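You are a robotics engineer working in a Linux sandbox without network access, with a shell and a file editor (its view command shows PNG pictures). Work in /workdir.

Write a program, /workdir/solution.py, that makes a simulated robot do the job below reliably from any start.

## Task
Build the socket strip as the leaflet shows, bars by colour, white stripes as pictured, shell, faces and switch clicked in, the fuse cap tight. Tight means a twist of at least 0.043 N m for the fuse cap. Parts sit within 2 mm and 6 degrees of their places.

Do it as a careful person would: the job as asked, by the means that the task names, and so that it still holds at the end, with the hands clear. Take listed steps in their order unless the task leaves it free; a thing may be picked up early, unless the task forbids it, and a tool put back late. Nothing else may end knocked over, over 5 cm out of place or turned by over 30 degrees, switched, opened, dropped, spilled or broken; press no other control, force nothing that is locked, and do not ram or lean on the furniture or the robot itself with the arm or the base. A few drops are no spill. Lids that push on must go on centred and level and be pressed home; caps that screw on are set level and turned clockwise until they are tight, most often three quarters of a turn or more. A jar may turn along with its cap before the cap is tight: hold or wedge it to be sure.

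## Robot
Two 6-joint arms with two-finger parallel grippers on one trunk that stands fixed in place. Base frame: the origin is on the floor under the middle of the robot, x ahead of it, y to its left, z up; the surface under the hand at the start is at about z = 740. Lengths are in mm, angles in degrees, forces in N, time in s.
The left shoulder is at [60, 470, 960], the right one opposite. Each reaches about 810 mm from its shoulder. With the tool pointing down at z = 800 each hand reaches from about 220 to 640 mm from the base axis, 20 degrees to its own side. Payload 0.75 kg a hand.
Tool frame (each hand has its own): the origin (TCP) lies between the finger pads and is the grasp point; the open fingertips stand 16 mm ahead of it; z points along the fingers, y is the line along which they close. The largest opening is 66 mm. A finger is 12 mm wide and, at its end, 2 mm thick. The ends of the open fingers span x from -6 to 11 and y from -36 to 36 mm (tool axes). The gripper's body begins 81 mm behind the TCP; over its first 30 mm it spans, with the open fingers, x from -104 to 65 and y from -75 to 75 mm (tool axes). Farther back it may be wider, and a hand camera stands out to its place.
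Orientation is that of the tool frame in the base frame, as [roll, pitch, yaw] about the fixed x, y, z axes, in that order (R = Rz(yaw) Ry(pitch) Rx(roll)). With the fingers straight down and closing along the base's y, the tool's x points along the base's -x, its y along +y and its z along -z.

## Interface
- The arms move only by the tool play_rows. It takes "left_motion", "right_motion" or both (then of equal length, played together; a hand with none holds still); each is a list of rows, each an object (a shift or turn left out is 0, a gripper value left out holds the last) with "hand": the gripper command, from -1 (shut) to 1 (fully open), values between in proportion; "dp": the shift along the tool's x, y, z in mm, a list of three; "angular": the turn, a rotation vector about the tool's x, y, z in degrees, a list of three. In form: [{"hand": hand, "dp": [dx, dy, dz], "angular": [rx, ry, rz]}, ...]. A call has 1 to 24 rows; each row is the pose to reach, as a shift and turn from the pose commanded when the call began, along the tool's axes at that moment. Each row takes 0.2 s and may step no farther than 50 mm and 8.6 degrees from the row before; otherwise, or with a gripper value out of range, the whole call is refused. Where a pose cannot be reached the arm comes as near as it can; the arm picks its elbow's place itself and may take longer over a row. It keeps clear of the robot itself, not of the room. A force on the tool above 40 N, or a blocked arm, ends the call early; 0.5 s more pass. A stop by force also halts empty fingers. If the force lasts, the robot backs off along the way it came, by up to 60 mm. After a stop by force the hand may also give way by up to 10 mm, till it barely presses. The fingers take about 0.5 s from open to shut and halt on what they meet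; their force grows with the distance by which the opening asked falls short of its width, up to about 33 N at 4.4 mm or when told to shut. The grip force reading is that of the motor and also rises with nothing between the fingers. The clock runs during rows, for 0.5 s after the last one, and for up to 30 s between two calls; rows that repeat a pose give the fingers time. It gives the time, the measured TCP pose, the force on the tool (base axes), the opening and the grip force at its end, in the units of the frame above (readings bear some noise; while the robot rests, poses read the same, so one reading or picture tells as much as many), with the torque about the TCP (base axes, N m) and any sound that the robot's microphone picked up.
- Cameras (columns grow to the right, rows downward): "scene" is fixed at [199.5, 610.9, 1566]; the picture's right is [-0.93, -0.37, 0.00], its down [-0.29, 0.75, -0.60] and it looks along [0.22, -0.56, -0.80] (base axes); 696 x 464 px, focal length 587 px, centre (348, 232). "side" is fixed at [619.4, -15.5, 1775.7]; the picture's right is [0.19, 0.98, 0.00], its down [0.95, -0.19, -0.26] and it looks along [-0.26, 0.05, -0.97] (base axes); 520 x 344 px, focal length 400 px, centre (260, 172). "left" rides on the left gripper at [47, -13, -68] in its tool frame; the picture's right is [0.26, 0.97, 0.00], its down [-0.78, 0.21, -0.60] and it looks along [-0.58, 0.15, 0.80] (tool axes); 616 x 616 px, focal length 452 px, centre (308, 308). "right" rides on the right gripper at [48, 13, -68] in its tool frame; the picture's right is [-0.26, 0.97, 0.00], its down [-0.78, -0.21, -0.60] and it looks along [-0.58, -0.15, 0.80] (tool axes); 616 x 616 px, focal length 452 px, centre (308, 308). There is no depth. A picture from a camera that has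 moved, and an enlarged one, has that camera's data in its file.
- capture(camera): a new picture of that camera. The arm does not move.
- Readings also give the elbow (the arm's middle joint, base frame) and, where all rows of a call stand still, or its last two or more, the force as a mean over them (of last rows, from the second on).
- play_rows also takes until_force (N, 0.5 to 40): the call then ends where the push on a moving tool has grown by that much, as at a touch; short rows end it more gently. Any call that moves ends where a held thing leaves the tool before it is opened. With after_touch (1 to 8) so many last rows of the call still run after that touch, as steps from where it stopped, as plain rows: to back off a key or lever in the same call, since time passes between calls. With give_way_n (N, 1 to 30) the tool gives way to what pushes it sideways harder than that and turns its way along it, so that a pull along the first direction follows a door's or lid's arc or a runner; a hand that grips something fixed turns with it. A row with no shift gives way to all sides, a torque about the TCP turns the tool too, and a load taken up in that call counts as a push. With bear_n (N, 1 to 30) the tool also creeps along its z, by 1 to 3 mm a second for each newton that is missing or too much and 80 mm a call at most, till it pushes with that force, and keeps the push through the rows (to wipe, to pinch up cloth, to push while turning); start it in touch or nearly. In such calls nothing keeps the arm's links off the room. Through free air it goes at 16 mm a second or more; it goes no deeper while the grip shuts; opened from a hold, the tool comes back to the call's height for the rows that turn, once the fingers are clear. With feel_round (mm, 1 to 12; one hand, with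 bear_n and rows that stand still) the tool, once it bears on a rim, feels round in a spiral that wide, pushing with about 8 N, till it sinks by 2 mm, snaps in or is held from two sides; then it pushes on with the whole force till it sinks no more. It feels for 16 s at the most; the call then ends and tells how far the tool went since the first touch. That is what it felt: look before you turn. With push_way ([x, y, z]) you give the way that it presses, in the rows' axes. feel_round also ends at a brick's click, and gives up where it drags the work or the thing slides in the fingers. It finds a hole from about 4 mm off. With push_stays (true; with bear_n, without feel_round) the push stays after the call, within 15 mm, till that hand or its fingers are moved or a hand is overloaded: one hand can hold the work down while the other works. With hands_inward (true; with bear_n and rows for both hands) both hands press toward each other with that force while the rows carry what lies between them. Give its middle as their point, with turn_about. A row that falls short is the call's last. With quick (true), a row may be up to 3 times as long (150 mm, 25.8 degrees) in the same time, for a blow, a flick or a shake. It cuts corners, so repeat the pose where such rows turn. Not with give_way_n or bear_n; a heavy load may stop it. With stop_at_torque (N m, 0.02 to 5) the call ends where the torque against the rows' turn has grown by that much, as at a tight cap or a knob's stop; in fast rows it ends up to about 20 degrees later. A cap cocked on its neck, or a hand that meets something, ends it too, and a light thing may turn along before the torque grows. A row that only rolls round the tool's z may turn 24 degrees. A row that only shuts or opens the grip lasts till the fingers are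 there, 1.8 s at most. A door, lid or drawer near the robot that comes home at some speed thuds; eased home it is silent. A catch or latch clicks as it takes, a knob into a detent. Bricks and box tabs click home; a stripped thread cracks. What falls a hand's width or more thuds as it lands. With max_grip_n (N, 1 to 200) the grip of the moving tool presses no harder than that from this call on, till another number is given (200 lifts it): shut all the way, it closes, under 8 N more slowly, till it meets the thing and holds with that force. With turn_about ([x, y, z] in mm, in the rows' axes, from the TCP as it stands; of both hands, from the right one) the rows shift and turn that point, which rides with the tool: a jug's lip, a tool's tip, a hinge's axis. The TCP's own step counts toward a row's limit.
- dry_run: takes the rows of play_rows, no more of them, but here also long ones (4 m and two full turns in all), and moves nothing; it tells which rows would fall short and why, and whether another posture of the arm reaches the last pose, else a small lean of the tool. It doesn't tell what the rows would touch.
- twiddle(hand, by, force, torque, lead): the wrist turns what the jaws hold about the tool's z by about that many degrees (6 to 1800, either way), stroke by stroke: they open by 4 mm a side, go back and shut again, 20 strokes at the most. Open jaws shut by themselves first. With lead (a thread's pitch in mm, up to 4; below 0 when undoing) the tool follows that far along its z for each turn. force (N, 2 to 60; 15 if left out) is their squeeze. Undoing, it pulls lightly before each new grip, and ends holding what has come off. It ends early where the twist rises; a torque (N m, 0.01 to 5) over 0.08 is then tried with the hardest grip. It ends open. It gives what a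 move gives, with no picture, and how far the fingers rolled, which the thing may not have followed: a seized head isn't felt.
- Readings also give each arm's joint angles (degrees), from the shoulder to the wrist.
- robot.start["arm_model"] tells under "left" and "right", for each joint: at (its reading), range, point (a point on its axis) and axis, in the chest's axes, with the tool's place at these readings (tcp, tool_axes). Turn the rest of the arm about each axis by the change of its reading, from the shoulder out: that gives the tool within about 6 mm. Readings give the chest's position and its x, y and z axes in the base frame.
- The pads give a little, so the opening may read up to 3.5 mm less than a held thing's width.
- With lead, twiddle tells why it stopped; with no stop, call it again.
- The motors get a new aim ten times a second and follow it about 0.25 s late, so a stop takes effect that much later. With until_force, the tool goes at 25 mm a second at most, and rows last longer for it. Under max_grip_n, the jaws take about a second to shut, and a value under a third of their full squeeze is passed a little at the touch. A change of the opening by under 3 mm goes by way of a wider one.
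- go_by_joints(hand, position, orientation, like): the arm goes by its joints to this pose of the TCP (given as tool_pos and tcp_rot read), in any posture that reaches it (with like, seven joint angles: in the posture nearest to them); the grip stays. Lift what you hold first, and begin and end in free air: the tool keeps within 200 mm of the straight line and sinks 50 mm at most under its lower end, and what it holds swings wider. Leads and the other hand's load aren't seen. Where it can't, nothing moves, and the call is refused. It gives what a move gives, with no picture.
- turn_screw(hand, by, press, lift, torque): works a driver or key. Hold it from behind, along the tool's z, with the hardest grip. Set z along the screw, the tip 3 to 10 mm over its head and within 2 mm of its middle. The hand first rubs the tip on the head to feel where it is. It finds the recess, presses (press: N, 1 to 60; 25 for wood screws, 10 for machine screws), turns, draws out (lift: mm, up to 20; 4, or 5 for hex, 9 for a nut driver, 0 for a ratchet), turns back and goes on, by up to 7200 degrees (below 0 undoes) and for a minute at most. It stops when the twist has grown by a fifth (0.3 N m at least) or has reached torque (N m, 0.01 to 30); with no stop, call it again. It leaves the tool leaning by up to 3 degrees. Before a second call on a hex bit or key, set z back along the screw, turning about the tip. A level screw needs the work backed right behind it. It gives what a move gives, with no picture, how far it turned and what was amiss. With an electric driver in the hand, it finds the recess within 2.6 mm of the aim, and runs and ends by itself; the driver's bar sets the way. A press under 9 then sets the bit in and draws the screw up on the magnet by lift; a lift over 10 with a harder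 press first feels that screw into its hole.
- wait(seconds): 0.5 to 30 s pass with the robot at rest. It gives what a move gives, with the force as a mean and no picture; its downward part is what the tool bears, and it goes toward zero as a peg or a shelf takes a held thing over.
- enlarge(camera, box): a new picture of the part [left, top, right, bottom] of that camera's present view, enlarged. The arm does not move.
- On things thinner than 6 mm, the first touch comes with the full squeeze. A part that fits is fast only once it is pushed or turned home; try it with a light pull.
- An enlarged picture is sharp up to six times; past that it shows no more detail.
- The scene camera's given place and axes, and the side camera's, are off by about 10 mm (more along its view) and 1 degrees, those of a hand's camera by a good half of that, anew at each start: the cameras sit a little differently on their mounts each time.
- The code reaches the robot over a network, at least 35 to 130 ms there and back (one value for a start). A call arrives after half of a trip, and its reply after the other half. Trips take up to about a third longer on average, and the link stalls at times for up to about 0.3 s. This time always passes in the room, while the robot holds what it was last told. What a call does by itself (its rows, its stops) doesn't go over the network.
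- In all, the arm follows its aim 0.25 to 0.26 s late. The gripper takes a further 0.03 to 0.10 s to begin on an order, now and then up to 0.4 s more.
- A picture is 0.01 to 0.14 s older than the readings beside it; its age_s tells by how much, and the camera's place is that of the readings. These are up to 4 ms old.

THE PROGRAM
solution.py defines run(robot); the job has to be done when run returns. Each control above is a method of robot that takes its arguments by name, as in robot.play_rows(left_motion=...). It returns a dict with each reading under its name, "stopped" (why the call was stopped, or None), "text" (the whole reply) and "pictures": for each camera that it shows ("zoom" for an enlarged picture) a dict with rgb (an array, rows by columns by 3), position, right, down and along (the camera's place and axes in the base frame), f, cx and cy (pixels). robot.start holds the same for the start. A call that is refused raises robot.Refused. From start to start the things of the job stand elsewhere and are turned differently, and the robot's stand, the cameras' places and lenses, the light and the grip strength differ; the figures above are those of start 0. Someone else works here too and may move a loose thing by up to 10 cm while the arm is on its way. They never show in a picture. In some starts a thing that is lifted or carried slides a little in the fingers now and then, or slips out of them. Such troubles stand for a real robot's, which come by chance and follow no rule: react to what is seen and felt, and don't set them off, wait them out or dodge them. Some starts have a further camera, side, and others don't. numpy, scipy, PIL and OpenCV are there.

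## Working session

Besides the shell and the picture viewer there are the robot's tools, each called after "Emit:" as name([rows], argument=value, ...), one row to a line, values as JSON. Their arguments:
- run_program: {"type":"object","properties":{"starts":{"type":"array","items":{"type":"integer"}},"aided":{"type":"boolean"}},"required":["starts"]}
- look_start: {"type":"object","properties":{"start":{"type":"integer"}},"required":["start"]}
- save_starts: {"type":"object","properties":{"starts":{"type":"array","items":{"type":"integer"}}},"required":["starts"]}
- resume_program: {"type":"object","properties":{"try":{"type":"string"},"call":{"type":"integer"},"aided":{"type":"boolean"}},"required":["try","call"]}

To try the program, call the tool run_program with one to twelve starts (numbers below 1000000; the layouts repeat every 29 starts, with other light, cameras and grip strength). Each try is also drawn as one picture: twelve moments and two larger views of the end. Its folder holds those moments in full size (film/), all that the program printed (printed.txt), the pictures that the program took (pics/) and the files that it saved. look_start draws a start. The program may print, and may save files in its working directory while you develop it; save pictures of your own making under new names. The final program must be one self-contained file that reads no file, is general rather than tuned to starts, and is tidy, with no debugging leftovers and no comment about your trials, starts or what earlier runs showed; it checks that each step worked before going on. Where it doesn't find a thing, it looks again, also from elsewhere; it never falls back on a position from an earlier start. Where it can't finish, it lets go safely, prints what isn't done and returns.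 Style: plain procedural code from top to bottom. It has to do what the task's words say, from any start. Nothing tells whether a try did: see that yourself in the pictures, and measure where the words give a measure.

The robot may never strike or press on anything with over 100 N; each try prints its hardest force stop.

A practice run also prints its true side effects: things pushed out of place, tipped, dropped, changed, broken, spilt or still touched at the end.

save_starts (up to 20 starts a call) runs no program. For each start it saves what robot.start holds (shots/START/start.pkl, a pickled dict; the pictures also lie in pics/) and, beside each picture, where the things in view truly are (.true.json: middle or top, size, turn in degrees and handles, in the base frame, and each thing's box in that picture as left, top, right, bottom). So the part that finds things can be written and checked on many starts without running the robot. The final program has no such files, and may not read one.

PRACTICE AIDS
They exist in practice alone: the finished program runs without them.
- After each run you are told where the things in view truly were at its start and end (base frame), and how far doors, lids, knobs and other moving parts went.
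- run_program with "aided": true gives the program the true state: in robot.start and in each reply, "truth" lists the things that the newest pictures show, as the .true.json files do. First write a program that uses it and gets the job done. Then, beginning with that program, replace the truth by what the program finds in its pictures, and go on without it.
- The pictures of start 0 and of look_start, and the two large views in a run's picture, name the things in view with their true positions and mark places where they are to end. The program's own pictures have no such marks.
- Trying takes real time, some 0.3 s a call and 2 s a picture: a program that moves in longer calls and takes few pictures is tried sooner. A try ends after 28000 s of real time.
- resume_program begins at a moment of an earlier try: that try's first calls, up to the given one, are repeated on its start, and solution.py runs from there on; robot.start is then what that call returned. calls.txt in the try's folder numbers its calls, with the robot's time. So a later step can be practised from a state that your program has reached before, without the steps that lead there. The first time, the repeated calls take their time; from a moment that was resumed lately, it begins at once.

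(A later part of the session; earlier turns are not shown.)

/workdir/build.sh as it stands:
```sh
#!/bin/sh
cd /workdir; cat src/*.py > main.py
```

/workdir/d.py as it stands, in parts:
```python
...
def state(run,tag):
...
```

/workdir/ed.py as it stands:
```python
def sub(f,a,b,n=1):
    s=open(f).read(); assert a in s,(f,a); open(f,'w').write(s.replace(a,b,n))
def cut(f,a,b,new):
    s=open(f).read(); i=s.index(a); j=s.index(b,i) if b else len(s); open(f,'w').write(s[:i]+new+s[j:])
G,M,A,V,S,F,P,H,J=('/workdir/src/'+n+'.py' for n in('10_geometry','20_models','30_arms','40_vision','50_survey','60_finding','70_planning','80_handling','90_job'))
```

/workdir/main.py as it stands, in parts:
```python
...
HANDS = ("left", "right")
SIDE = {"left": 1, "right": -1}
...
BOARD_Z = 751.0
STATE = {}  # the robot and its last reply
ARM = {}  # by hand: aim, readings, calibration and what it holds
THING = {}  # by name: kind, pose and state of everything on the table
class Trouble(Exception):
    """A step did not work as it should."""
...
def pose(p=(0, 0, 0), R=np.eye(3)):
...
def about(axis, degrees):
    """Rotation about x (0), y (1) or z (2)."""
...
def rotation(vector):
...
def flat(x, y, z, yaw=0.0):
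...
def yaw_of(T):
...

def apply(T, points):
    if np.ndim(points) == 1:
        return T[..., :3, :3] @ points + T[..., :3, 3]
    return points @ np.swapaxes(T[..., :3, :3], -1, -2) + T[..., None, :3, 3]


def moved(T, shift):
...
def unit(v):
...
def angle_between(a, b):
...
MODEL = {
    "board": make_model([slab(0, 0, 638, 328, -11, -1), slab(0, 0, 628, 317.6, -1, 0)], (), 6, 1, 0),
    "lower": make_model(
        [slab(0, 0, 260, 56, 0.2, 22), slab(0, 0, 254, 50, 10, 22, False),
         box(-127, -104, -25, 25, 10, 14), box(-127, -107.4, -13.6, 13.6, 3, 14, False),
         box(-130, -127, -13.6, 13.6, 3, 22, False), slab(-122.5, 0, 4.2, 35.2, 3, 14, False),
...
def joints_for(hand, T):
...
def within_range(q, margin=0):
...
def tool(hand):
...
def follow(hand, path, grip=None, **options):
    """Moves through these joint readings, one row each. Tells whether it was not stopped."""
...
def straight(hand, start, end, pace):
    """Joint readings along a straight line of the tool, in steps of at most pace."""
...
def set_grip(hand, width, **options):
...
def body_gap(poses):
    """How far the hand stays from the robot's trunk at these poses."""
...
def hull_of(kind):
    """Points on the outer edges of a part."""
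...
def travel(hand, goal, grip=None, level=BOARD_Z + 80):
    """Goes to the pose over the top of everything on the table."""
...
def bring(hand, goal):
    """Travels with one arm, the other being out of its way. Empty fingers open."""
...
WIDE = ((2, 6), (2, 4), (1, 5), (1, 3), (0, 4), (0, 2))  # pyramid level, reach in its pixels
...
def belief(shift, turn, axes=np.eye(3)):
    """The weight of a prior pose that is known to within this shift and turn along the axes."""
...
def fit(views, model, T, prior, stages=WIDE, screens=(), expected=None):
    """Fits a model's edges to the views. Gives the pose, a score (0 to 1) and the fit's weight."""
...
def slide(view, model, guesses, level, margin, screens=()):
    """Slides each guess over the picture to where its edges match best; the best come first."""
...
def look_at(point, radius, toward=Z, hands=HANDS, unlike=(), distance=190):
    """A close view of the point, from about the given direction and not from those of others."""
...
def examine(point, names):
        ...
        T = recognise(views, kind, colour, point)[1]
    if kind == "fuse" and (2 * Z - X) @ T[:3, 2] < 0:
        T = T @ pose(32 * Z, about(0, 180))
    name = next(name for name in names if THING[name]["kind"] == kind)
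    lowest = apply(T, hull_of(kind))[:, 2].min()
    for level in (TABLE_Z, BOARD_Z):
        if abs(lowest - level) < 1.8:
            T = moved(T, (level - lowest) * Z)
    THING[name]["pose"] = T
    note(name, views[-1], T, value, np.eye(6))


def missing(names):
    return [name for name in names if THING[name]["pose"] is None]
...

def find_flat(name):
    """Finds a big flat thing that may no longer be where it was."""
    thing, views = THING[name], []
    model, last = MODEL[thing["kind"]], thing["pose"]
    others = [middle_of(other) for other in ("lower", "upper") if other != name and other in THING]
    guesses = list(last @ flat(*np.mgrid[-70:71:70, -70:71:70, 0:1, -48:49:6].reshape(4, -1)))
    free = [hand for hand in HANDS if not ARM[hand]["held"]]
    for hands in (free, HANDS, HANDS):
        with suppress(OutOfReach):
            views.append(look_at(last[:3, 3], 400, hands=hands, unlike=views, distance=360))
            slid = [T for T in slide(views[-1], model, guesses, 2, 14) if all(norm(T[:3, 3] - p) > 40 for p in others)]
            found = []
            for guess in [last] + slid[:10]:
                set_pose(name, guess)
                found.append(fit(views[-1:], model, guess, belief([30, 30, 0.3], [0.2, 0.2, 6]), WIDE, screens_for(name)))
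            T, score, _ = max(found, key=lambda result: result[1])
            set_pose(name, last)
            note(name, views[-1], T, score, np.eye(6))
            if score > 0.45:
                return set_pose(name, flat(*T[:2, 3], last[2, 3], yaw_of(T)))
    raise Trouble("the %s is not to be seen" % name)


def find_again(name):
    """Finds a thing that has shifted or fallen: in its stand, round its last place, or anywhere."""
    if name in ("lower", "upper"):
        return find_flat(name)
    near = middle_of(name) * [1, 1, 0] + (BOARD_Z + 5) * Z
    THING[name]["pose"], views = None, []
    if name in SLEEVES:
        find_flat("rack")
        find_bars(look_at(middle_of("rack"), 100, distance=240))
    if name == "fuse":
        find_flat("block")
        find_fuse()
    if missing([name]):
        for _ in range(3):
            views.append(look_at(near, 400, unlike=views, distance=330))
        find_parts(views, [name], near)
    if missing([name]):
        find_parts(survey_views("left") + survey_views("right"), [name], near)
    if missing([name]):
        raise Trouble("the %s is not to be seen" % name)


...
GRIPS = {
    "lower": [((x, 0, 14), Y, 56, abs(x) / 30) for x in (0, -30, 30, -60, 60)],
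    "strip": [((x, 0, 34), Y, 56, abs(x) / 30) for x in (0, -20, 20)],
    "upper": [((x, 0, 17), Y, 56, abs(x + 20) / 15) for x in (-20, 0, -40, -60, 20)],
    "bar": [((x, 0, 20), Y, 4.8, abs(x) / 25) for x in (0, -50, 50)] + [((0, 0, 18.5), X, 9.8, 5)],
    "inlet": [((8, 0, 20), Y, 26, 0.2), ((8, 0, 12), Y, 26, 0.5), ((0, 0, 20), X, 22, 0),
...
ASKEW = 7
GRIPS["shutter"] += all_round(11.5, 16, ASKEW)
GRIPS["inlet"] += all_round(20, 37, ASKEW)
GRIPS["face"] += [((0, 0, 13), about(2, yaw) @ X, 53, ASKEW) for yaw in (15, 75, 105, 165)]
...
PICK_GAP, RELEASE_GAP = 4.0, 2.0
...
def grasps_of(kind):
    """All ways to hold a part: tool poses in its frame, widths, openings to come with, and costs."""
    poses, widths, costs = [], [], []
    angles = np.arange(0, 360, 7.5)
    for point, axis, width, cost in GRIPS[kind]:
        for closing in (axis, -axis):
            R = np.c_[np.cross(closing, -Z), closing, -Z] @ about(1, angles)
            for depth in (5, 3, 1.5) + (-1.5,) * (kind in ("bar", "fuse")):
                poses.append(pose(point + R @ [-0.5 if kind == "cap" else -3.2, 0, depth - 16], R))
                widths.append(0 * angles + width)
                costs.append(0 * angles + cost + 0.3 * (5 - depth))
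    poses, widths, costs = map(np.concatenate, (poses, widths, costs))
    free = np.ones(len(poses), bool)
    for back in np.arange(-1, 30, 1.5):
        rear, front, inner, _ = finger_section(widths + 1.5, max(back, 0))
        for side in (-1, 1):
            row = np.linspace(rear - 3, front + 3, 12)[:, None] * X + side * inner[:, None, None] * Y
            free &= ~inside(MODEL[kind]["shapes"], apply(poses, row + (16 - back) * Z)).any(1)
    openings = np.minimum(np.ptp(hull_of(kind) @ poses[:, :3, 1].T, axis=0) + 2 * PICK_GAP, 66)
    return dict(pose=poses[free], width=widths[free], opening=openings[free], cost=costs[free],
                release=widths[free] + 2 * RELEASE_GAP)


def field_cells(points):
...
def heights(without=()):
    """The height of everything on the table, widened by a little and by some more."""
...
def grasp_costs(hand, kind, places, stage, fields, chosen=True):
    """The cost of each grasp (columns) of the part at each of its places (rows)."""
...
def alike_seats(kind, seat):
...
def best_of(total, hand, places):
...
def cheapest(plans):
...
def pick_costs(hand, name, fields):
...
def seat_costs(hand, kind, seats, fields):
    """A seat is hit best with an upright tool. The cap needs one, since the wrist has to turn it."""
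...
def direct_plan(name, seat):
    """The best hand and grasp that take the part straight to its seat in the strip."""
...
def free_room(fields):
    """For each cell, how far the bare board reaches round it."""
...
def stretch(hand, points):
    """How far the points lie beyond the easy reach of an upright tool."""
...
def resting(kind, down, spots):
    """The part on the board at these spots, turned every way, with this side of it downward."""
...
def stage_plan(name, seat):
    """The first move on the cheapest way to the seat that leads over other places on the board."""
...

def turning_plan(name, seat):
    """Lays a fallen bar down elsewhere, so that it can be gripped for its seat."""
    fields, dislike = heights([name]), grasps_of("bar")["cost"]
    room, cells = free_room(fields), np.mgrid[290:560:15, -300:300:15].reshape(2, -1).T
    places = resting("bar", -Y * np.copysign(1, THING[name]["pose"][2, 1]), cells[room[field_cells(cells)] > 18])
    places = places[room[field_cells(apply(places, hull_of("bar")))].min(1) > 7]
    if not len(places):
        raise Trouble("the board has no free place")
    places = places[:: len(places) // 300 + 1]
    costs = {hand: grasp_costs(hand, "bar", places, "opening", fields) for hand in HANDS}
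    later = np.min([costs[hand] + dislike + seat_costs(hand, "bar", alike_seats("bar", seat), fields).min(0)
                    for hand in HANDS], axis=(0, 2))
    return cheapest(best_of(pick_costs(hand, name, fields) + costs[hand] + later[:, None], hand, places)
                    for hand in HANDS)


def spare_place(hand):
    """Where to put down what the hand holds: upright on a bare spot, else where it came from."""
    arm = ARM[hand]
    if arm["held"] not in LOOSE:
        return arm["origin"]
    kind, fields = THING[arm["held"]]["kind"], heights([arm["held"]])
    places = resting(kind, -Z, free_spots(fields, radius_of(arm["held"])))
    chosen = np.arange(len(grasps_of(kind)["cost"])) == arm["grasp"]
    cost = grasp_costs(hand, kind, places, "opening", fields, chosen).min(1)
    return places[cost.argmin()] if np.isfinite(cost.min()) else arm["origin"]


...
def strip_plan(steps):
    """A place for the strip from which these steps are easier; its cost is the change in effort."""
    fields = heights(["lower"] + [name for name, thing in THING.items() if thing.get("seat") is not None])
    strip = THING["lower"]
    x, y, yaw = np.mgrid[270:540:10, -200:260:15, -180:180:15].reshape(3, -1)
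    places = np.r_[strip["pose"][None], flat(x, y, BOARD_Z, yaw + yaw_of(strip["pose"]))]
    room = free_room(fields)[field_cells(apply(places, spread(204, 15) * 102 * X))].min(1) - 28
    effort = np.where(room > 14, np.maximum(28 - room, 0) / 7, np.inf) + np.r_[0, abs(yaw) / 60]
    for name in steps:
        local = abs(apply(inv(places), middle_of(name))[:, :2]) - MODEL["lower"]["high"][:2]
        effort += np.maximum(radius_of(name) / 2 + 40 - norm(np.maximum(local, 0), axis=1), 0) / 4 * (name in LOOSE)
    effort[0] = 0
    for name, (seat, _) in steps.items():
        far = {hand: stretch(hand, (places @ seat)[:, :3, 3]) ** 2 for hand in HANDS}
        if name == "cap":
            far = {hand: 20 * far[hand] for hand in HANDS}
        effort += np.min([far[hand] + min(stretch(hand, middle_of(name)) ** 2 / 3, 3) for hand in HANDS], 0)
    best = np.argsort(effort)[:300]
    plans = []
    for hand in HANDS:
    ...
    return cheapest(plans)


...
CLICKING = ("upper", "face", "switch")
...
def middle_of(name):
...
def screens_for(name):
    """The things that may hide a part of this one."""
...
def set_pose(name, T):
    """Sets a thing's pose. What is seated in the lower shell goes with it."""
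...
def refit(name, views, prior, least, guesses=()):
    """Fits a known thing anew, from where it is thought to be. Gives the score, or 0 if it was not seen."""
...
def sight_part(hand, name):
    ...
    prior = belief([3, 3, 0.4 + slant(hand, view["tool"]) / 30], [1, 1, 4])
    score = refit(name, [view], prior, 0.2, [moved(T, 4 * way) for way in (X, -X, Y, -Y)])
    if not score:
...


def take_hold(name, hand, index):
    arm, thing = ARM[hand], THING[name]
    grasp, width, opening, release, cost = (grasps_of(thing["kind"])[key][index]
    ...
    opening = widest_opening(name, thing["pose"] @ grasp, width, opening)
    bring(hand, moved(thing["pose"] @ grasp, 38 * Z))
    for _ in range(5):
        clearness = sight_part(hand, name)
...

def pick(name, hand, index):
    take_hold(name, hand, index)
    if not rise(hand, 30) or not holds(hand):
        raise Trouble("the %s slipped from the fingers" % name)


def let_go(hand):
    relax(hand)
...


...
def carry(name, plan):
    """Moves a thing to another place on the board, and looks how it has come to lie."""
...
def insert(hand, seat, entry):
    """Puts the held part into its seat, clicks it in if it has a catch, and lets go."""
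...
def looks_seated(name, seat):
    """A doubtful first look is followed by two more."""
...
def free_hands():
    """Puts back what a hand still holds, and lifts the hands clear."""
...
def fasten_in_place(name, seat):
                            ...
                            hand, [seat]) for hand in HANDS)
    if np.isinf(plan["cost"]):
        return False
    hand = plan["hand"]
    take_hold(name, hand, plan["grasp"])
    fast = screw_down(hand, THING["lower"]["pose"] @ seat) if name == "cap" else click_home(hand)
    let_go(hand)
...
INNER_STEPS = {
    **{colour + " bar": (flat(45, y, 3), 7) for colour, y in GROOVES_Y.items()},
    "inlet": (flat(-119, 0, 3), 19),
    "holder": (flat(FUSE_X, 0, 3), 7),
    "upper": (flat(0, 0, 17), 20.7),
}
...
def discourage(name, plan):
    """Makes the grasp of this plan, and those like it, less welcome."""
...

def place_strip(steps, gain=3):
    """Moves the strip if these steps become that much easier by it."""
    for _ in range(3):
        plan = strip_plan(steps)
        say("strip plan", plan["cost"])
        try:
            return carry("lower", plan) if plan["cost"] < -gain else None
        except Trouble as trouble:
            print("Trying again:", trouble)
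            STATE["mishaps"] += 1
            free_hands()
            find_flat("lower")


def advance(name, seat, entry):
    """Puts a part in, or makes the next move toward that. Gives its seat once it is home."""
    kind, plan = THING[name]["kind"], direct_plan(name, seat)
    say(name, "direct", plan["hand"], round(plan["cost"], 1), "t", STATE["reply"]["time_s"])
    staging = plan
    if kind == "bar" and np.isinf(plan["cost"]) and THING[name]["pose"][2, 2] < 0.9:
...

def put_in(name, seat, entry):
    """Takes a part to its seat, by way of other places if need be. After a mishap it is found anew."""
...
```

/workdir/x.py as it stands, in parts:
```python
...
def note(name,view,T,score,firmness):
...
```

```bash
cd /workdir; for r in 037_start72 037_start81; do awk '/dump survey/{f=1} f{print}' runs/$r/log.txt | grep -E "DROP|Trying|Stopped|direct|carry|examine|find_|Error|\* |strip plan|gap" | cut -c1-120 | uniq | head -48; echo; done
```

```text
strip plan -4.126398365155193
carry lower left -4.1 [530. 115. 751.] -106.0 tilt 0.0
brown bar direct left 1.5 t 292.7
DROP brown bar [412.7  28.5 817.3]
Trying again: the brown bar slipped from the fingers
  [20] find_again rack 0.76 [0.1 0.1 0.1] [ 0.  0. -0.] sd [1. 1. 1.]
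examine bar 0.47 [413.1  29.  787.2] tilt 0.0 74.0
  [21] find_parts brown bar 0.47 [0. 0. 0.] [ 0. -0. -0.] sd [1. 1. 1.]
brown bar direct left 1.5 t 342.4
   gap [71. 69. 34. 34. 30. 61. 69. 69.] 0.0
green bar direct left 2.0 t 402.0
DROP green bar [429.   23.5 820.1]
Trying again: the green bar slipped from the fingers
  [32] find_again rack 0.74 [-0.2  0.   0.2] [0. 0. 0.] sd [1. 1. 1.]
examine bar 0.31 [455.4  17.7 769.9] tilt 46.0 -115.0
examine bar 0.23 [455.5  18.8 772.3] tilt 32.0 -115.0
examine bar 0.3 [453.   21.3 776.7] tilt 150.0 -111.0
examine bar 0.26 [453.3  20.6 774.9] tilt 134.0 70.0
examine bar 0.44 [455.1  19.2 772. ] tilt 145.0 -114.0
  [33] find_parts green bar 0.44 [0. 0. 0.] [ 0. -0. -0.] sd [1. 1. 1.]
green bar direct left inf t 497.7
strip plan 0.17433209717273712
green bar direct left inf t 497.7
strip plan 0.17433209717273712
green bar direct left inf t 497.7
strip plan 0.17433209717273712
green bar direct left inf t 497.7
strip plan 0.17433209717273712
green bar direct left inf t 497.7
strip plan 0.17433209717273712
green bar direct left inf t 497.7
strip plan 0.17433209717273712
green bar direct left inf t 497.7
strip plan 0.17433209717273712
green bar direct left inf t 497.7
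strip plan 0.17433209717273712
green bar direct left inf t 497.7
strip plan 0.17433209717273712
green bar direct left inf t 497.7
strip plan 0.17433209717273712
green bar direct left inf t 497.7
strip plan 0.17433209717273712
green bar direct left inf t 497.7
strip plan 0.17433209717273712
Stopped: the green bar could not be put in

strip plan -7.265369697709844
carry lower left -7.3 [520. 220. 751.] -90.0 tilt 0.0
brown bar direct left 0.6 t 332.2
   gap [76. 62. 46. 30. 45. 59. 74. 75.] 0.2
green bar direct left 0.7 t 378.7
Trying again: the green bar slipped from the fingers
  [28] find_again rack 0.86 [-0.5 -0.1  0.1] [ 0.   0.  -0.1] sd [1. 1. 1.]
examine bar 0.6 [543.2 131.8 785. ] tilt 0.0 -91.0
  [29] find_parts green bar 0.60 [0. 0. 0.] [0. 0. 0.] sd [1. 1. 1.]
green bar direct left 1.4 t 421.3
   gap [81. 79. 54. 30. 65. 40. 79. 79.] 0.2
blue bar direct left 0.7 t 472.6
   gap [86. 84. 52. 53. 56. 57. 84. 84.] 0.2
inlet direct left 15.1 t 517.1
carry inlet left 3.4 [350.   0. 751.] -165.0 tilt 0.0
inlet direct left 0.0 t 574.0
DROP inlet [517.8 343.4 833.4]
Trying again: the inlet slipped from the fingers
   gap [24. 14. 20. 17. 21. 16. 14. 14.] -0.8
examine inlet 0.38 [521.  312.3 774.5] tilt 103.0 101.0
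  [56] find_parts inlet 0.38 [0. 0. 0.] [-0. -0.  0.] sd [1. 1. 1.]
inlet direct left inf t 628.6
carry inlet left 14.4 [346.5 106.2 756.8] 61.0 tilt 26.0
examine inlet 0.27 [345.7 106.7 763. ] tilt 0.0 60.0
  [60] find_parts inlet 0.27 [0. 0. 0.] [ 0. -0.  0.] sd [1. 1. 1.]
inlet direct left 0.2 t 707.3
   gap [51. 46. 32. 31. 43. 46. 19. 25.] 0.3
holder direct left 0.0 t 758.5
DROP holder [570.1 303.3 832.6]
Trying again: the holder slipped from the fingers
examine holder 0.14 [569.7 303.  774.7] tilt 0.0 -2.0
examine holder 0.15 [569.8 303.1 774.5] tilt 0.0 -2.0
  [71] find_parts holder 0.15 [0. 0. 0.] [-0.  0.  0.] sd [1. 1. 1.]
holder direct left 0.0 t 817.0
   gap [46. 47. 31. 27. 31. 30. 22. 25.] 0.9
   gap [72. 62. 43. 30. 40. 51. 65. 68.] 0.2
   gap [57. 57. 53. 33. 77. 38. 60. 51.] 0.7
   gap [86. 85. 50. 50. 58. 59. 85. 85.] 0.0
   gap [59. 52. 33. 25. 44. 57. 16. 16.] 0.1
upper direct left 0.0 t 910.7
DROP upper [606.1 273.6 853.1]
      * heard: thud
Trying again: the upper slipped from the fingers
  [98] find_again upper 0.18 [-9.2 19.1 -2.9] [-0.   0.  -0.2] sd [1. 1. 1.]
  [99] find_again upper 0.26 [-65.9  69.6   0.3] [-0.1 -0.   0.4] sd [1. 1. 1.]
  [100] find_again upper 0.25 [-67.4 -22.5  -4.8] [-0.  0.  1.] sd [1. 1. 1.]
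Trying again: the upper is not to be seen
  [101] find_again upper 0.28 [  8.8 -28.3  -6.6] [-0.  -0.  -0.1] sd [1. 1. 1.]
```

```bash
cd /workdir; cat > e1.py <<'E'
from ed import *
sub(P,'''GRIPS["inlet"] += all_round''','''GRIPS["bar"] += [((x, 0, high / 2), axis, abs(axis) @ [0, 4.8, high], ASKEW + abs(x) / 25)
                 for x, high in ((0, 22), (-25, 13.5), (25, 13.5), (-65, 10), (65, 10))
                 for axis in about(0, np.arange(0, 180, 15)) @ Y]
GRIPS["inlet"] += all_round''')
sub(P,'''            R = np.c_[np.cross(closing, -Z), closing, -Z] @ about(1, angles)
''','''            ahead = -Z if closing[2] == 0 else X
            R = np.c_[np.cross(closing, ahead), closing, ahead] @ about(1, angles)
''')
cut(P,'def turning_plan','def spare_place','''def turning_plan(name, seat):
    """Lays a fallen bar on a bare place, turned so that it can be gripped for its seat if it lies flat."""
    fields, dislike = heights([name]), grasps_of("bar")["cost"]
    down = unit(-THING[name]["pose"][2, :3] * [0, 1, 1])
    room, cells = free_room(fields), np.mgrid[290:560:15, -300:300:15].reshape(2, -1).T
    places = resting("bar", down, cells[room[field_cells(cells)] > 15])
    spare = room[field_cells(apply(places, hull_of("bar")))].min(1, initial=40)
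    best = np.argsort(-spare, kind="stable")[: (spare > 5).sum()][:1500:5]
    if not len(best):
        raise Trouble("the board has no free place")
    places, later = places[best], 100 - spare[best]
    if abs(down[1]) > 0.9:
        for hand in HANDS:
            onward = dislike + seat_costs(hand, "bar", alike_seats("bar", seat), fields).min(0)
            again = grasp_costs(hand, "bar", places, "opening", fields, np.isfinite(onward))
            later = np.minimum(later, (again + onward).min(1) - 30)
    first = {hand: pick_costs(hand, name, fields) for hand in HANDS}
    return cheapest(best_of(grasp_costs(hand, "bar", places, "opening", fields, np.isfinite(first[hand]))
                            + first[hand] + later[:, None], hand, places) for hand in HANDS)


''')
sub(P,'''    effort[0] = 0
''','''    effort[0] = 0 if abs(strip["pose"][2] - [0, 0, 1, BOARD_Z]).max() < 3 and strip["pose"][2, 2] > 0.9998 else 99
''')
cut(F,'def find_flat','def find_again','''def find_flat(name):
    """Finds a big flat thing that may no longer be where it was: on the board, or leaning on something."""
    thing, views = THING[name], []
    model, known = MODEL[thing["kind"]], thing["pose"]
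    last = flat(*known[:2, 3], BOARD_Z, yaw_of(known))
    others = [middle_of(other) for other in ("lower", "upper") if other != name and other in THING]
    level = last @ flat(*np.mgrid[-70:71:70, -70:71:70, 0:1, -48:49:6].reshape(4, -1))
    leans = [pose(22 * Z)] + [pose(12 * Z, rotation(way * np.array(turn)))
                              for way in (-1, 1) for turn in ((25, 0, 0), (0, 6, 0), (0, 12, 0))]
    free = [hand for hand in HANDS if not ARM[hand]["held"]]
    for hands in (free, HANDS, HANDS, HANDS):
        with suppress(OutOfReach):
            views.append(look_at(last[:3, 3], 400, hands=hands, unlike=views, distance=360))
            slid = [T for T in slide(views[-1], model, level, 2, 14) if all(norm(T[:3, 3] - p) > 40 for p in others)]
            tries = [(views[-1:], T, belief([30, 30, 0.3], [0.2, 0.2, 6]), flat(*T[:2, 3], BOARD_Z, yaw_of(T)))
                     for T in [last] + slid[:10]]
            if len(views) > 1:
                guesses = [last @ flat(0, 0, 0, yaw) @ lean for yaw in range(-30, 31, 6) for lean in leans]
                tries += [(views, T, belief(30, 15), T) for T in slide(views[-1], model, guesses, 2, 14)[:15]]
            found = []
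            for some, guess, prior, expected in tries:
                set_pose(name, guess)
                found.append(fit(some, model, guess, prior, WIDE, screens_for(name), expected))
            T, score, _ = max(found, key=lambda result: result[1])
            set_pose(name, known)
            note(name, views[-1], T, score, np.eye(6))
            if score > 0.45:
                lies_flat = abs(T[2, 3] - BOARD_Z) < 3 and T[2, 2] > 0.9998
                return set_pose(name, flat(*T[:2, 3], BOARD_Z, yaw_of(T)) if lies_flat else T)
    raise Trouble("the %s is not to be seen" % name)


''')
sub(G,'''def apply(T''','''def on_board(T):
    """The pose level on the board under T."""
    return flat(*T[:2, 3], BOARD_Z, yaw_of(T))


def lies_on_board(T):
    return abs(T[2, 3] - BOARD_Z) < 3 and angle_between(T[:3, 2], Z) < 1.5


def apply(T''')
sub(F,'last = flat(*known[:2, 3], BOARD_Z, yaw_of(known))','last = on_board(known)')
sub(F,''', flat(*T[:2, 3], BOARD_Z, yaw_of(T)))
                     for T in [last] + slid[:10]]''',''', on_board(T)) for T in [last] + slid[:10]]''')
sub(F,'''                lies_flat = abs(T[2, 3] - BOARD_Z) < 3 and T[2, 2] > 0.9998
                return set_pose(name, flat(*T[:2, 3], BOARD_Z, yaw_of(T)) if lies_flat else T)''','''                return set_pose(name, on_board(T) if lies_on_board(T) else T)''')
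sub(P,'''0 if abs(strip["pose"][2] - [0, 0, 1, BOARD_Z]).max() < 3 and strip["pose"][2, 2] > 0.9998 else 99''','''0 if lies_on_board(strip["pose"]) else 99''')
sub(H,'''    score = refit(name, [view], prior, 0.2, [moved''','''    least = 0.38 if name in ("lower", "upper") else 0.2
    score = refit(name, [view], prior, least, [moved''')
sub(J,'''        if np.isinf(plan["cost"]):
            return place_strip({name: (seat, entry)}, 0)
''','''        if np.isinf(plan["cost"]):
            if not place_strip({name: (seat, entry)}, 0):
                raise Trouble("no grip takes the %s to its seat" % name)
            return None
''')
cut(J,'def place_strip','def advance','''def place_strip(steps, gain=3):
    """Moves the strip if these steps become that much easier by it. Tells whether it did."""
    for _ in range(4):
        plan = strip_plan(steps)
        say("strip plan", plan["cost"])
        if plan["cost"] > -gain:
            return False
        try:
            carry("lower", plan)
            return True
        except Trouble as trouble:
            print("Trying again:", trouble)
            STATE["mishaps"] += 1
            free_hands()
            find_flat("lower")
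    return False


''')
E
python e1.py && ./build.sh; cat > t1.py <<'E'
from x import *
import d,time
d.state('037_start72','brown bar'); STATE['reply']={'time_s':0}
t=time.time(); g=grasps_of('bar'); print(len(g['cost']),time.time()-t)
seat=INNER_STEPS['green bar'][0]
def put(mid,yaw,roll):
    R=about(2,yaw)@about(0,roll); THING['green bar']['pose']=pose(np.array(mid)-R@MODEL['bar']['mid'],R)
for mid,yaw,roll in (((455.1,19.2,772),-114,145),((455.1,19.2,772),-114,-145),((500,-60,753.4),80,90),((500,-60,753.4),80,-90),((560,-60,753.4),0,90),((480,-190,753.4),20,-90)):
    put(mid,yaw,roll); t=time.time(); p=direct_plan('green bar',seat); q=turning_plan('green bar',seat)
    builtins.print(mid,yaw,roll,'direct',p['hand'],p['cost'],'turn',q['hand'],q['cost'],q['place'][:3,3],yaw_of(q['place']).round(),round(time.time()-t))
E
python t1.py
```

```text
17912 3.4351437091827393
(455.1, 19.2, 772) -114 145 direct left inf turn right 71.20402048230171 [ 506.31 -165.    770.4 ] -90.0 1
(455.1, 19.2, 772) -114 -145 direct left inf turn right 70.8369022846222 [ 493.91 -133.37  770.4 ] -105.0 1
(500, -60, 753.4) 80 90 direct left inf turn right 68.81975967884064 [ 511.  -165.   753.4] -90.0 1
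(500, -60, 753.4) 80 -90 direct left inf turn right 67.45 [ 511.  -165.   753.4] 90.0 1
(560, -60, 753.4) 0 90 direct left inf turn right 70.78329200744629 [ 511.  -165.   753.4] -90.0 1
(480, -190, 753.4) 20 -90 direct left inf turn right 66.95 [ 511.  -165.   753.4] 90.0 1
```

```bash
cd /workdir; cat > t1.py <<'E'
from x import *
import d,time
d.state('037_start72','brown bar'); STATE['reply']={'time_s':0}
g=grasps_of('bar'); P=g['pose']; tab=(abs(P[:,0,1])>0.99); tilt=angle_between(P[:,:3,2],-Z)
seat=INNER_STEPS['green bar'][0]; fields=heights(['green bar'])
for hand in HANDS:
    for f in (None,fields):
        c=seat_costs(hand,'bar',alike_seats('bar',seat),f).min(0); k=tab&np.isfinite(c)
        print(hand,f is None,{round(t):round(float(c[k&(abs(tilt-t)<1)].min(initial=np.inf)),1) for t in np.unique(tilt[tab].round(1)) if 25<t<60})
for x,y in ((500,-160),(400,-160),(500,-60),(330,100)):
    places=resting('bar',-Y,np.array([[x,y]]))
    for hand in HANDS:
      for f in (None,fields):
        c=grasp_costs(hand,'bar',places,'opening',f,tab).min(0); k=np.isfinite(c)
        print(x,y,hand,f is None,{round(t):round(float(c[k&(abs(tilt-t)<1)].min(initial=np.inf)),1) for t in np.unique(tilt[tab].round(1)) if 25<t<60})
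print(g['opening'][tab][:3], np.unique(g['cost'][tab]))
E
python t1.py
```

```text
left True {30: 3.8, 38: 5.9, 45: 8.5, 52: 11.6}
left False {30: 5.0, 38: 7.4, 45: 10.0, 52: inf}
right True {30: inf, 38: inf, 45: inf, 52: inf}
right False {30: inf, 38: inf, 45: inf, 52: inf}
500 -160 left True {30: inf, 38: inf, 45: inf, 52: inf}
500 -160 left False {30: inf, 38: inf, 45: inf, 52: inf}
500 -160 right True {30: inf, 38: 3.1, 45: 2.2, 52: 1.6}
500 -160 right False {30: inf, 38: inf, 45: 7.3, 52: 3.8}
400 -160 left True {30: inf, 38: 3.1, 45: 2.2, 52: 2.1}
400 -160 left False {30: inf, 38: inf, 45: inf, 52: inf}
400 -160 right True {30: inf, 38: 3.1, 45: 2.2, 52: 1.6}
400 -160 right False {30: inf, 38: inf, 45: inf, 52: inf}
500 -60 left True {30: inf, 38: 3.1, 45: 2.2, 52: 1.6}
500 -60 left False {30: inf, 38: inf, 45: 13.1, 52: 6.6}
500 -60 right True {30: inf, 38: 3.1, 45: 2.2, 52: 1.6}
500 -60 right False {30: inf, 38: inf, 45: 7.3, 52: 3.8}
330 100 left True {30: inf, 38: 3.1, 45: 2.2, 52: 1.6}
330 100 left False {30: inf, 38: 16.8, 45: 8.5, 52: 3.8}
330 100 right True {30: inf, 38: 3.1, 45: 2.2, 52: 1.6}
330 100 right False {30: inf, 38: inf, 45: 10.9, 52: 4.8}
[66. 66. 66.] [5.   5.6  6.05 6.95]
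```

```bash
cd /workdir; cat > e1.py <<'E'
from ed import *
sub(P,'''    openings = np.minimum(np.ptp(hull_of(kind) @ poses[:, :3, 1].T, axis=0) + 2 * PICK_GAP, 66)
''','''    extents = np.minimum(np.ptp(hull_of(kind) @ poses[:, :3, 1].T, axis=0), widths + 16)
    openings = np.minimum(extents + 2 * PICK_GAP, 66)
''')
sub(P,'''    best = np.argsort(-spare, kind="stable")[: (spare > 5).sum()][:1500:5]
    if not len(best):
        raise Trouble("the board has no free place")
    places, later = places[best], 100 - spare[best]
''','''    some = np.random.default_rng(0).permutation(np.flatnonzero(spare > 5))[:1000]
    if not len(some):
        raise Trouble("the board has no free place")
    places, later = places[some], 100 - spare[some] + stretch("left", places[some, :3, 3]) + stretch("right", places[some, :3, 3])
''')
sub(P,'(again + onward).min(1) - 30)','(again + onward).min(1) - spare[some] / 5)')
E
python e1.py && ./build.sh; cat > t1.py <<'E'
from x import *
import d,time
for run,tag in (('037_start72','brown bar'),('037_start81','brown bar'),('036_start65','brown bar')):
  d.state(run,tag); STATE['reply']={'time_s':0}
  seat=INNER_STEPS['green bar'][0]
  def put(mid,yaw,roll):
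    R=about(2,yaw)@about(0,roll); THING['green bar']['pose']=pose(np.array(mid)-R@MODEL['bar']['mid'],R)
  for mid,yaw,roll in (((480,70,753.4),90,90),((480,70,753.4),90,-90),((580,60,753.4),80,-90),((340,60,753.4),90,-90)):
    put(mid,yaw,roll); t=time.time(); p=direct_plan('green bar',seat); q=turning_plan('green bar',seat)
    THING['green bar']['pose']=q['place']; r=direct_plan('green bar',seat)
    builtins.print(mid,yaw,roll,'direct',p['hand'],round(p['cost']),) if p['cost']<1e9 else 0
    builtins.print('  turn',q['hand'],np.round(q['cost']),q['place'][:3,3],yaw_of(q['place']).round(),'then',np.round(r['cost']),round(time.time()-t))
E
python t1.py
```

```text
  turn left 84.0 [ 504.37 -122.85  753.4 ] 105.0 then inf 6
  turn left 94.0 [552.78 -52.78 753.4 ] 45.0 then inf 2
  turn left 95.0 [552.78 -52.78 753.4 ] 45.0 then inf 2
  turn right 73.0 [ 489.  -150.   753.4] -90.0 then inf 3
  turn right 78.0 [537.22  22.78 753.4 ] 45.0 then inf 1
  turn left 61.0 [540.63  -2.85 753.4 ] 75.0 then 54.0 1
  turn left 61.0 [540.63  -2.85 753.4 ] 75.0 then 54.0 1
  turn left 63.0 [540.63  -2.85 753.4 ] 75.0 then 54.0 2
  turn left inf [554.53 275.5  753.4 ] -60.0 then inf 1
  turn left inf [534.37 267.15 753.4 ] -75.0 then inf 1
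  turn left 59.0 [539.5  275.47 753.4 ] -30.0 then 54.0 1
  turn left 57.0 [539.5  275.47 753.4 ] -30.0 then 54.0 1
```

```bash
cd /workdir; cat > e1.py <<'E'
from ed import *
sub(P,'[((0, 0, 18.5), X, 9.8, 5)]','[((x, 0, 11), Z, 22, 0) for x in (-50, 50)]')
sub(P,'(kind in ("bar", "fuse")):','(kind == "fuse"):')
sub(P,'''    extents = np.minimum(np.ptp(hull_of(kind) @ poses[:, :3, 1].T, axis=0), widths + 16)
    openings = np.minimum(extents + 2 * PICK_GAP, 66)
''','''    openings = np.minimum(np.ptp(hull_of(kind) @ poses[:, :3, 1].T, axis=0) + 2 * PICK_GAP, 66)
''')
cut(P,'def turning_plan','def spare_place','''def fetching_plan(name):
    """Lays a fallen bar on a bare place that both hands reach."""
    fields = heights([name])
    room, cells = free_room(fields), np.mgrid[290:560:15, -300:300:15].reshape(2, -1).T
    places = resting("bar", unit(-THING[name]["pose"][2, :3] * [0, 1, 1]), cells[room[field_cells(cells)] > 12])
    spare = room[field_cells(apply(places, hull_of("bar")))].min(1, initial=35)
    effort = np.where(spare > 4, sum(stretch(hand, places[:, :3, 3]) for hand in HANDS) - spare / 6, np.inf)
    best, plans = np.argsort(effort)[:200], []
    for hand in HANDS:
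        first = pick_costs(hand, name, fields)
        total = grasp_costs(hand, "bar", places[best], "opening", fields, np.isfinite(first))
        plans.append(best_of(total + first + effort[best, None], hand, places[best]))
    return cheapest(plans)


def handover_plan(name, seat):
    """One hand picks up a lying bar and holds it upright in the air; the other takes it by its middle."""
    fields, grasps, plans = heights([name]), grasps_of("bar"), []
    edgewise = (abs(grasps["pose"][:, 2, 1]) > 0.99) & (grasps["cost"] < ASKEW)
    central = abs(apply(grasps["pose"], 16 * Z)[:, 0]) < 10
    x, y, yaw = np.mgrid[370:451:40, 60:121:60, 0:360:15].reshape(3, -1)
    for giver, taker in (HANDS, HANDS[::-1]):
        shown = flat(x, y * SIDE[taker], BOARD_Z + 150, yaw)
        first = np.where(edgewise, pick_costs(giver, name, fields), np.inf)
        onward = seat_costs(taker, "bar", alike_seats("bar", seat), fields) + np.where(central, grasps["cost"], np.inf)
        taking = grasp_costs(taker, "bar", shown, "opening", None, np.isfinite(onward.min(0))) + onward.min(0)
        some = np.argsort(first)[:30]
        poses = shown[:, None] @ grasps["pose"][some]
        aside = angle_between(poses[..., :3, 2], 0.4 * X + SIDE[taker] * Y)
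        good = within_range(joints_for(giver, poses), 8) & (body_gap(poses) > 30) & (aside < 50)
        total = np.where(good, aside / 20, np.inf) + first[some] + taking.min(1)[:, None]
        i, j = np.unravel_index(total.argmin(), total.shape)
        second = taking[i].argmin()
        plans.append(dict(cost=total[i, j], hand=giver, grasp=some[j], shown=poses[i, j], taker=taker,
                          second=second, place=alike_seats("bar", seat)[onward[:, second].argmin()]))
    return cheapest(plans)


''')
sub(H,'''    THING[name]["pose"] = T
    for thing in THING.values():''','''    THING[name]["pose"] = T
    for hand in HANDS:
        if ARM[hand]["held"] == name:
            ARM[hand]["grip"] = inv(tool(hand)) @ T
    for thing in THING.values():''')
sub(H,'''    least = 0.38 if name''','''    if any(arm["held"] == name for arm in ARM.values()):
        prior = belief(6, 4)
    least = 0.38 if name''')
sub(H,'''def take_hold(name, hand, index):
''','''def above(name, index):
    return moved(THING[name]["pose"] @ grasps_of(THING[name]["kind"])["pose"][index], 38 * Z)


def take_hold(name, hand, index):
    """Grips the part that lies under the hand."""
''')
sub(H,'''    bring(hand, moved(thing["pose"] @ grasp, 38 * Z))
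''','')
sub(H,'''def pick(name, hand, index):
''','''def pick(name, hand, index):
    bring(hand, above(name, index))
''')
sub(H,'''    take_hold(name, hand, plan["grasp"])
    fast''','''    bring(hand, above(name, plan["grasp"]))
    take_hold(name, hand, plan["grasp"])
    fast''')
sub(H,'''def let_go(hand):''','''def hand_over(name, plan):
    giver, taker = plan["hand"], plan["taker"]
    pick(name, giver, plan["grasp"])
    travel(giver, plan["shown"])
    travel(taker, above(name, plan["second"]), 66)
    take_hold(name, taker, plan["second"])
    ARM[giver]["held"] = None
    set_grip(giver, 40)
    follow(giver, straight(giver, tool(giver), tool(giver) @ pose(-70 * Z), 10))
    ARM[taker]["origin"] = ARM[giver]["origin"]


def let_go(hand):''')
cut(J,'def advance','def put_in','''def plan_for(name, seat):
    """The next move of a part, and whether that takes it to its seat."""
    kind, plan = THING[name]["kind"], direct_plan(name, seat)
    say(name, "direct", plan["hand"], round(plan["cost"], 1), "t", STATE["reply"]["time_s"])
    if kind == "bar" and np.isinf(plan["cost"]) and THING[name]["pose"][2, 2] < 0.98:
        plan = handover_plan(name, seat)
        say("handover", plan["hand"], plan["cost"])
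        return (plan, True) if np.isfinite(plan["cost"]) else (fetching_plan(name), False)
    if kind not in ("bar", "upper") and plan["cost"] > (40 if kind == "fuse" else 4):
        staging = stage_plan(name, seat)
        if staging["cost"] + 2 < plan["cost"]:
            return staging, False
    return plan, True


def advance(name, seat, entry):
    """Puts a part in, or makes the next move toward that. Gives its seat once it is home."""
    plan, final = plan_for(name, seat)
    if np.isinf(plan["cost"]):
        if place_strip({name: (seat, entry)}, 0):
            return None
        raise Trouble("no grip takes the %s to its seat" % name)
    try:
        if not final:
            return carry(name, plan)
        hand_over(name, plan) if "taker" in plan else pick(name, plan["hand"], plan["grasp"])
        insert(plan.get("taker", plan["hand"]), plan["place"], entry)
        if THING[name]["kind"] in (*CLICKING, "cap") or looks_seated(name, plan["place"]):
            return plan["place"]
        raise Trouble("the %s is not home" % name)
    except Trouble:
        discourage(name, plan)
        raise


''')
E
python e1.py && ./build.sh; cat > t1.py <<'E'
from x import *
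import d,time
for run,tag in (('037_start72','brown bar'),('037_start81','brown bar'),('036_start65','brown bar')):
  d.state(run,tag); STATE['reply']={'time_s':0}
  seat=INNER_STEPS['green bar'][0]
  def put(mid,yaw,roll):
    R=about(2,yaw)@about(0,roll); THING['green bar']['pose']=pose(np.array(mid)-R@MODEL['bar']['mid'],R)
  for mid,yaw,roll in (((480,70,753.4),90,90),((580,60,753.4),80,-90),((340,60,753.4),90,-90)):
    put(mid,yaw,roll); t=time.time(); p=handover_plan('green bar',seat); q=fetching_plan('green bar')
    THING['green bar']['pose']=q['place']; r=handover_plan('green bar',seat)
    builtins.print(mid,'hand',p['hand'],np.round(p['cost']),'fetch',q['hand'],np.round(q['cost']),q['place'][:3,3],yaw_of(q['place']).round(),'then',r['hand'],np.round(r['cost']),joints_for(r['hand'],r['shown']).round(),round(time.time()-t))
E
python t1.py
```

```text
(480, 70, 753.4) hand left inf fetch left 13.0 [354.  -45.  753.4] 90.0 then left inf [ 60.  63.  11.  -4. 107.  59.] 4
(580, 60, 753.4) hand left inf fetch left inf [ 489.37 -132.15  753.4 ] -105.0 then right 5.0 [ 35.  59.  60. 112.  60. -37.] 1
(340, 60, 753.4) hand right 6.0 fetch right 1.0 [ 511.  -135.   753.4] 90.0 then right 6.0 [ 41.  47.  87. 111.  72. 130.] 1
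(480, 70, 753.4) hand right 13.0 fetch left 10.0 [324.  135.  753.4] 90.0 then right 8.0 [ 44.  59.  62. 112.  58. -37.] 1
(580, 60, 753.4) hand left inf fetch left inf [520.47 -20.5  753.4 ] -60.0 then left inf [ 75.  83.  11. -87. 149.  11.] 1
(340, 60, 753.4) hand right 4.0 fetch left 2.0 [459.   15.  753.4] -90.0 then right 7.0 [ 44.  59.  62. 112.  58. -37.] 1
(480, 70, 753.4) hand left inf fetch left inf [339.   30.  753.4] 90.0 then right 6.0 [ 36.  57.  65. 110.  60. 142.] 1
(580, 60, 753.4) hand left inf fetch left inf [339.   30.  753.4] -90.0 then right 6.0 [ 36.  57.  65. 110.  60. 142.] 1
(340, 60, 753.4) hand right 7.0 fetch left -1.0 [339.   30.  753.4] -90.0 then right 6.0 [ 36.  57.  65. 110.  60. 142.] 1
```

```bash
cd /workdir; ls; wc -l src/*.py; cat solution.py; cat drop.py; cat build.sh
```

```text
__pycache__
a.py
b.py
build.sh
c.py
cal.pkl
calib.py
calx.pkl
cam.py
d.py
dev.py
dims.py
drop.py
e1.py
ed.py
kin.py
lg.sh
lowposes.pkl
m.py
main.py
models.py
o1.txt
o2.txt
ov.py
pfit.py
pics
pk.py
plan.py
runs
shots
solution.py
src
src_034
start0
strip.py
t1.py
t2.py
v
vis.py
x.py
   120 src/10_geometry.py
   204 src/20_models.py
   303 src/30_arms.py
   200 src/40_vision.py
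   239 src/50_survey.py
   429 src/60_finding.py
   322 src/70_planning.py
   484 src/80_handling.py
   144 src/90_job.py
  2445 total
import sys; sys.path.insert(0,"/workdir")
from x import *
import drop
drop.install(lambda: ({'brown bar','green bar','blue bar'},'blue bar') if middle_of('holder')[0]>400 else ({'inlet','holder','upper','shutter 1','face 2','fuse','switch','cap'},None))
from x import *
import x
def install(choose, stop_after=lambda: None):
    look=main.look_in_hand; done=set(); cp=main.checkpoint; S={}
    def look_in_hand(hand):
        name=ARM[hand]['held']
        if name in S['drop'] and name not in done and sys._getframe(1).f_code.co_name=='insert':
            done.add(name); log('DROP',name,middle_of(name)); ARM[hand]['held']=None
            set_grip(hand,min(66,ARM[hand]['width']+25)); set_grip(hand,0); ARM[hand]['held']=name
        return look(hand)
    def checkpoint(tag):
        cp(tag)
        if tag=='survey': S['drop'],S['last']=choose()
        if tag==S['last']: raise Trouble('test ends')
    main.look_in_hand,main.checkpoint=look_in_hand,checkpoint
#!/bin/sh
cd /workdir; cat src/*.py > main.py
```

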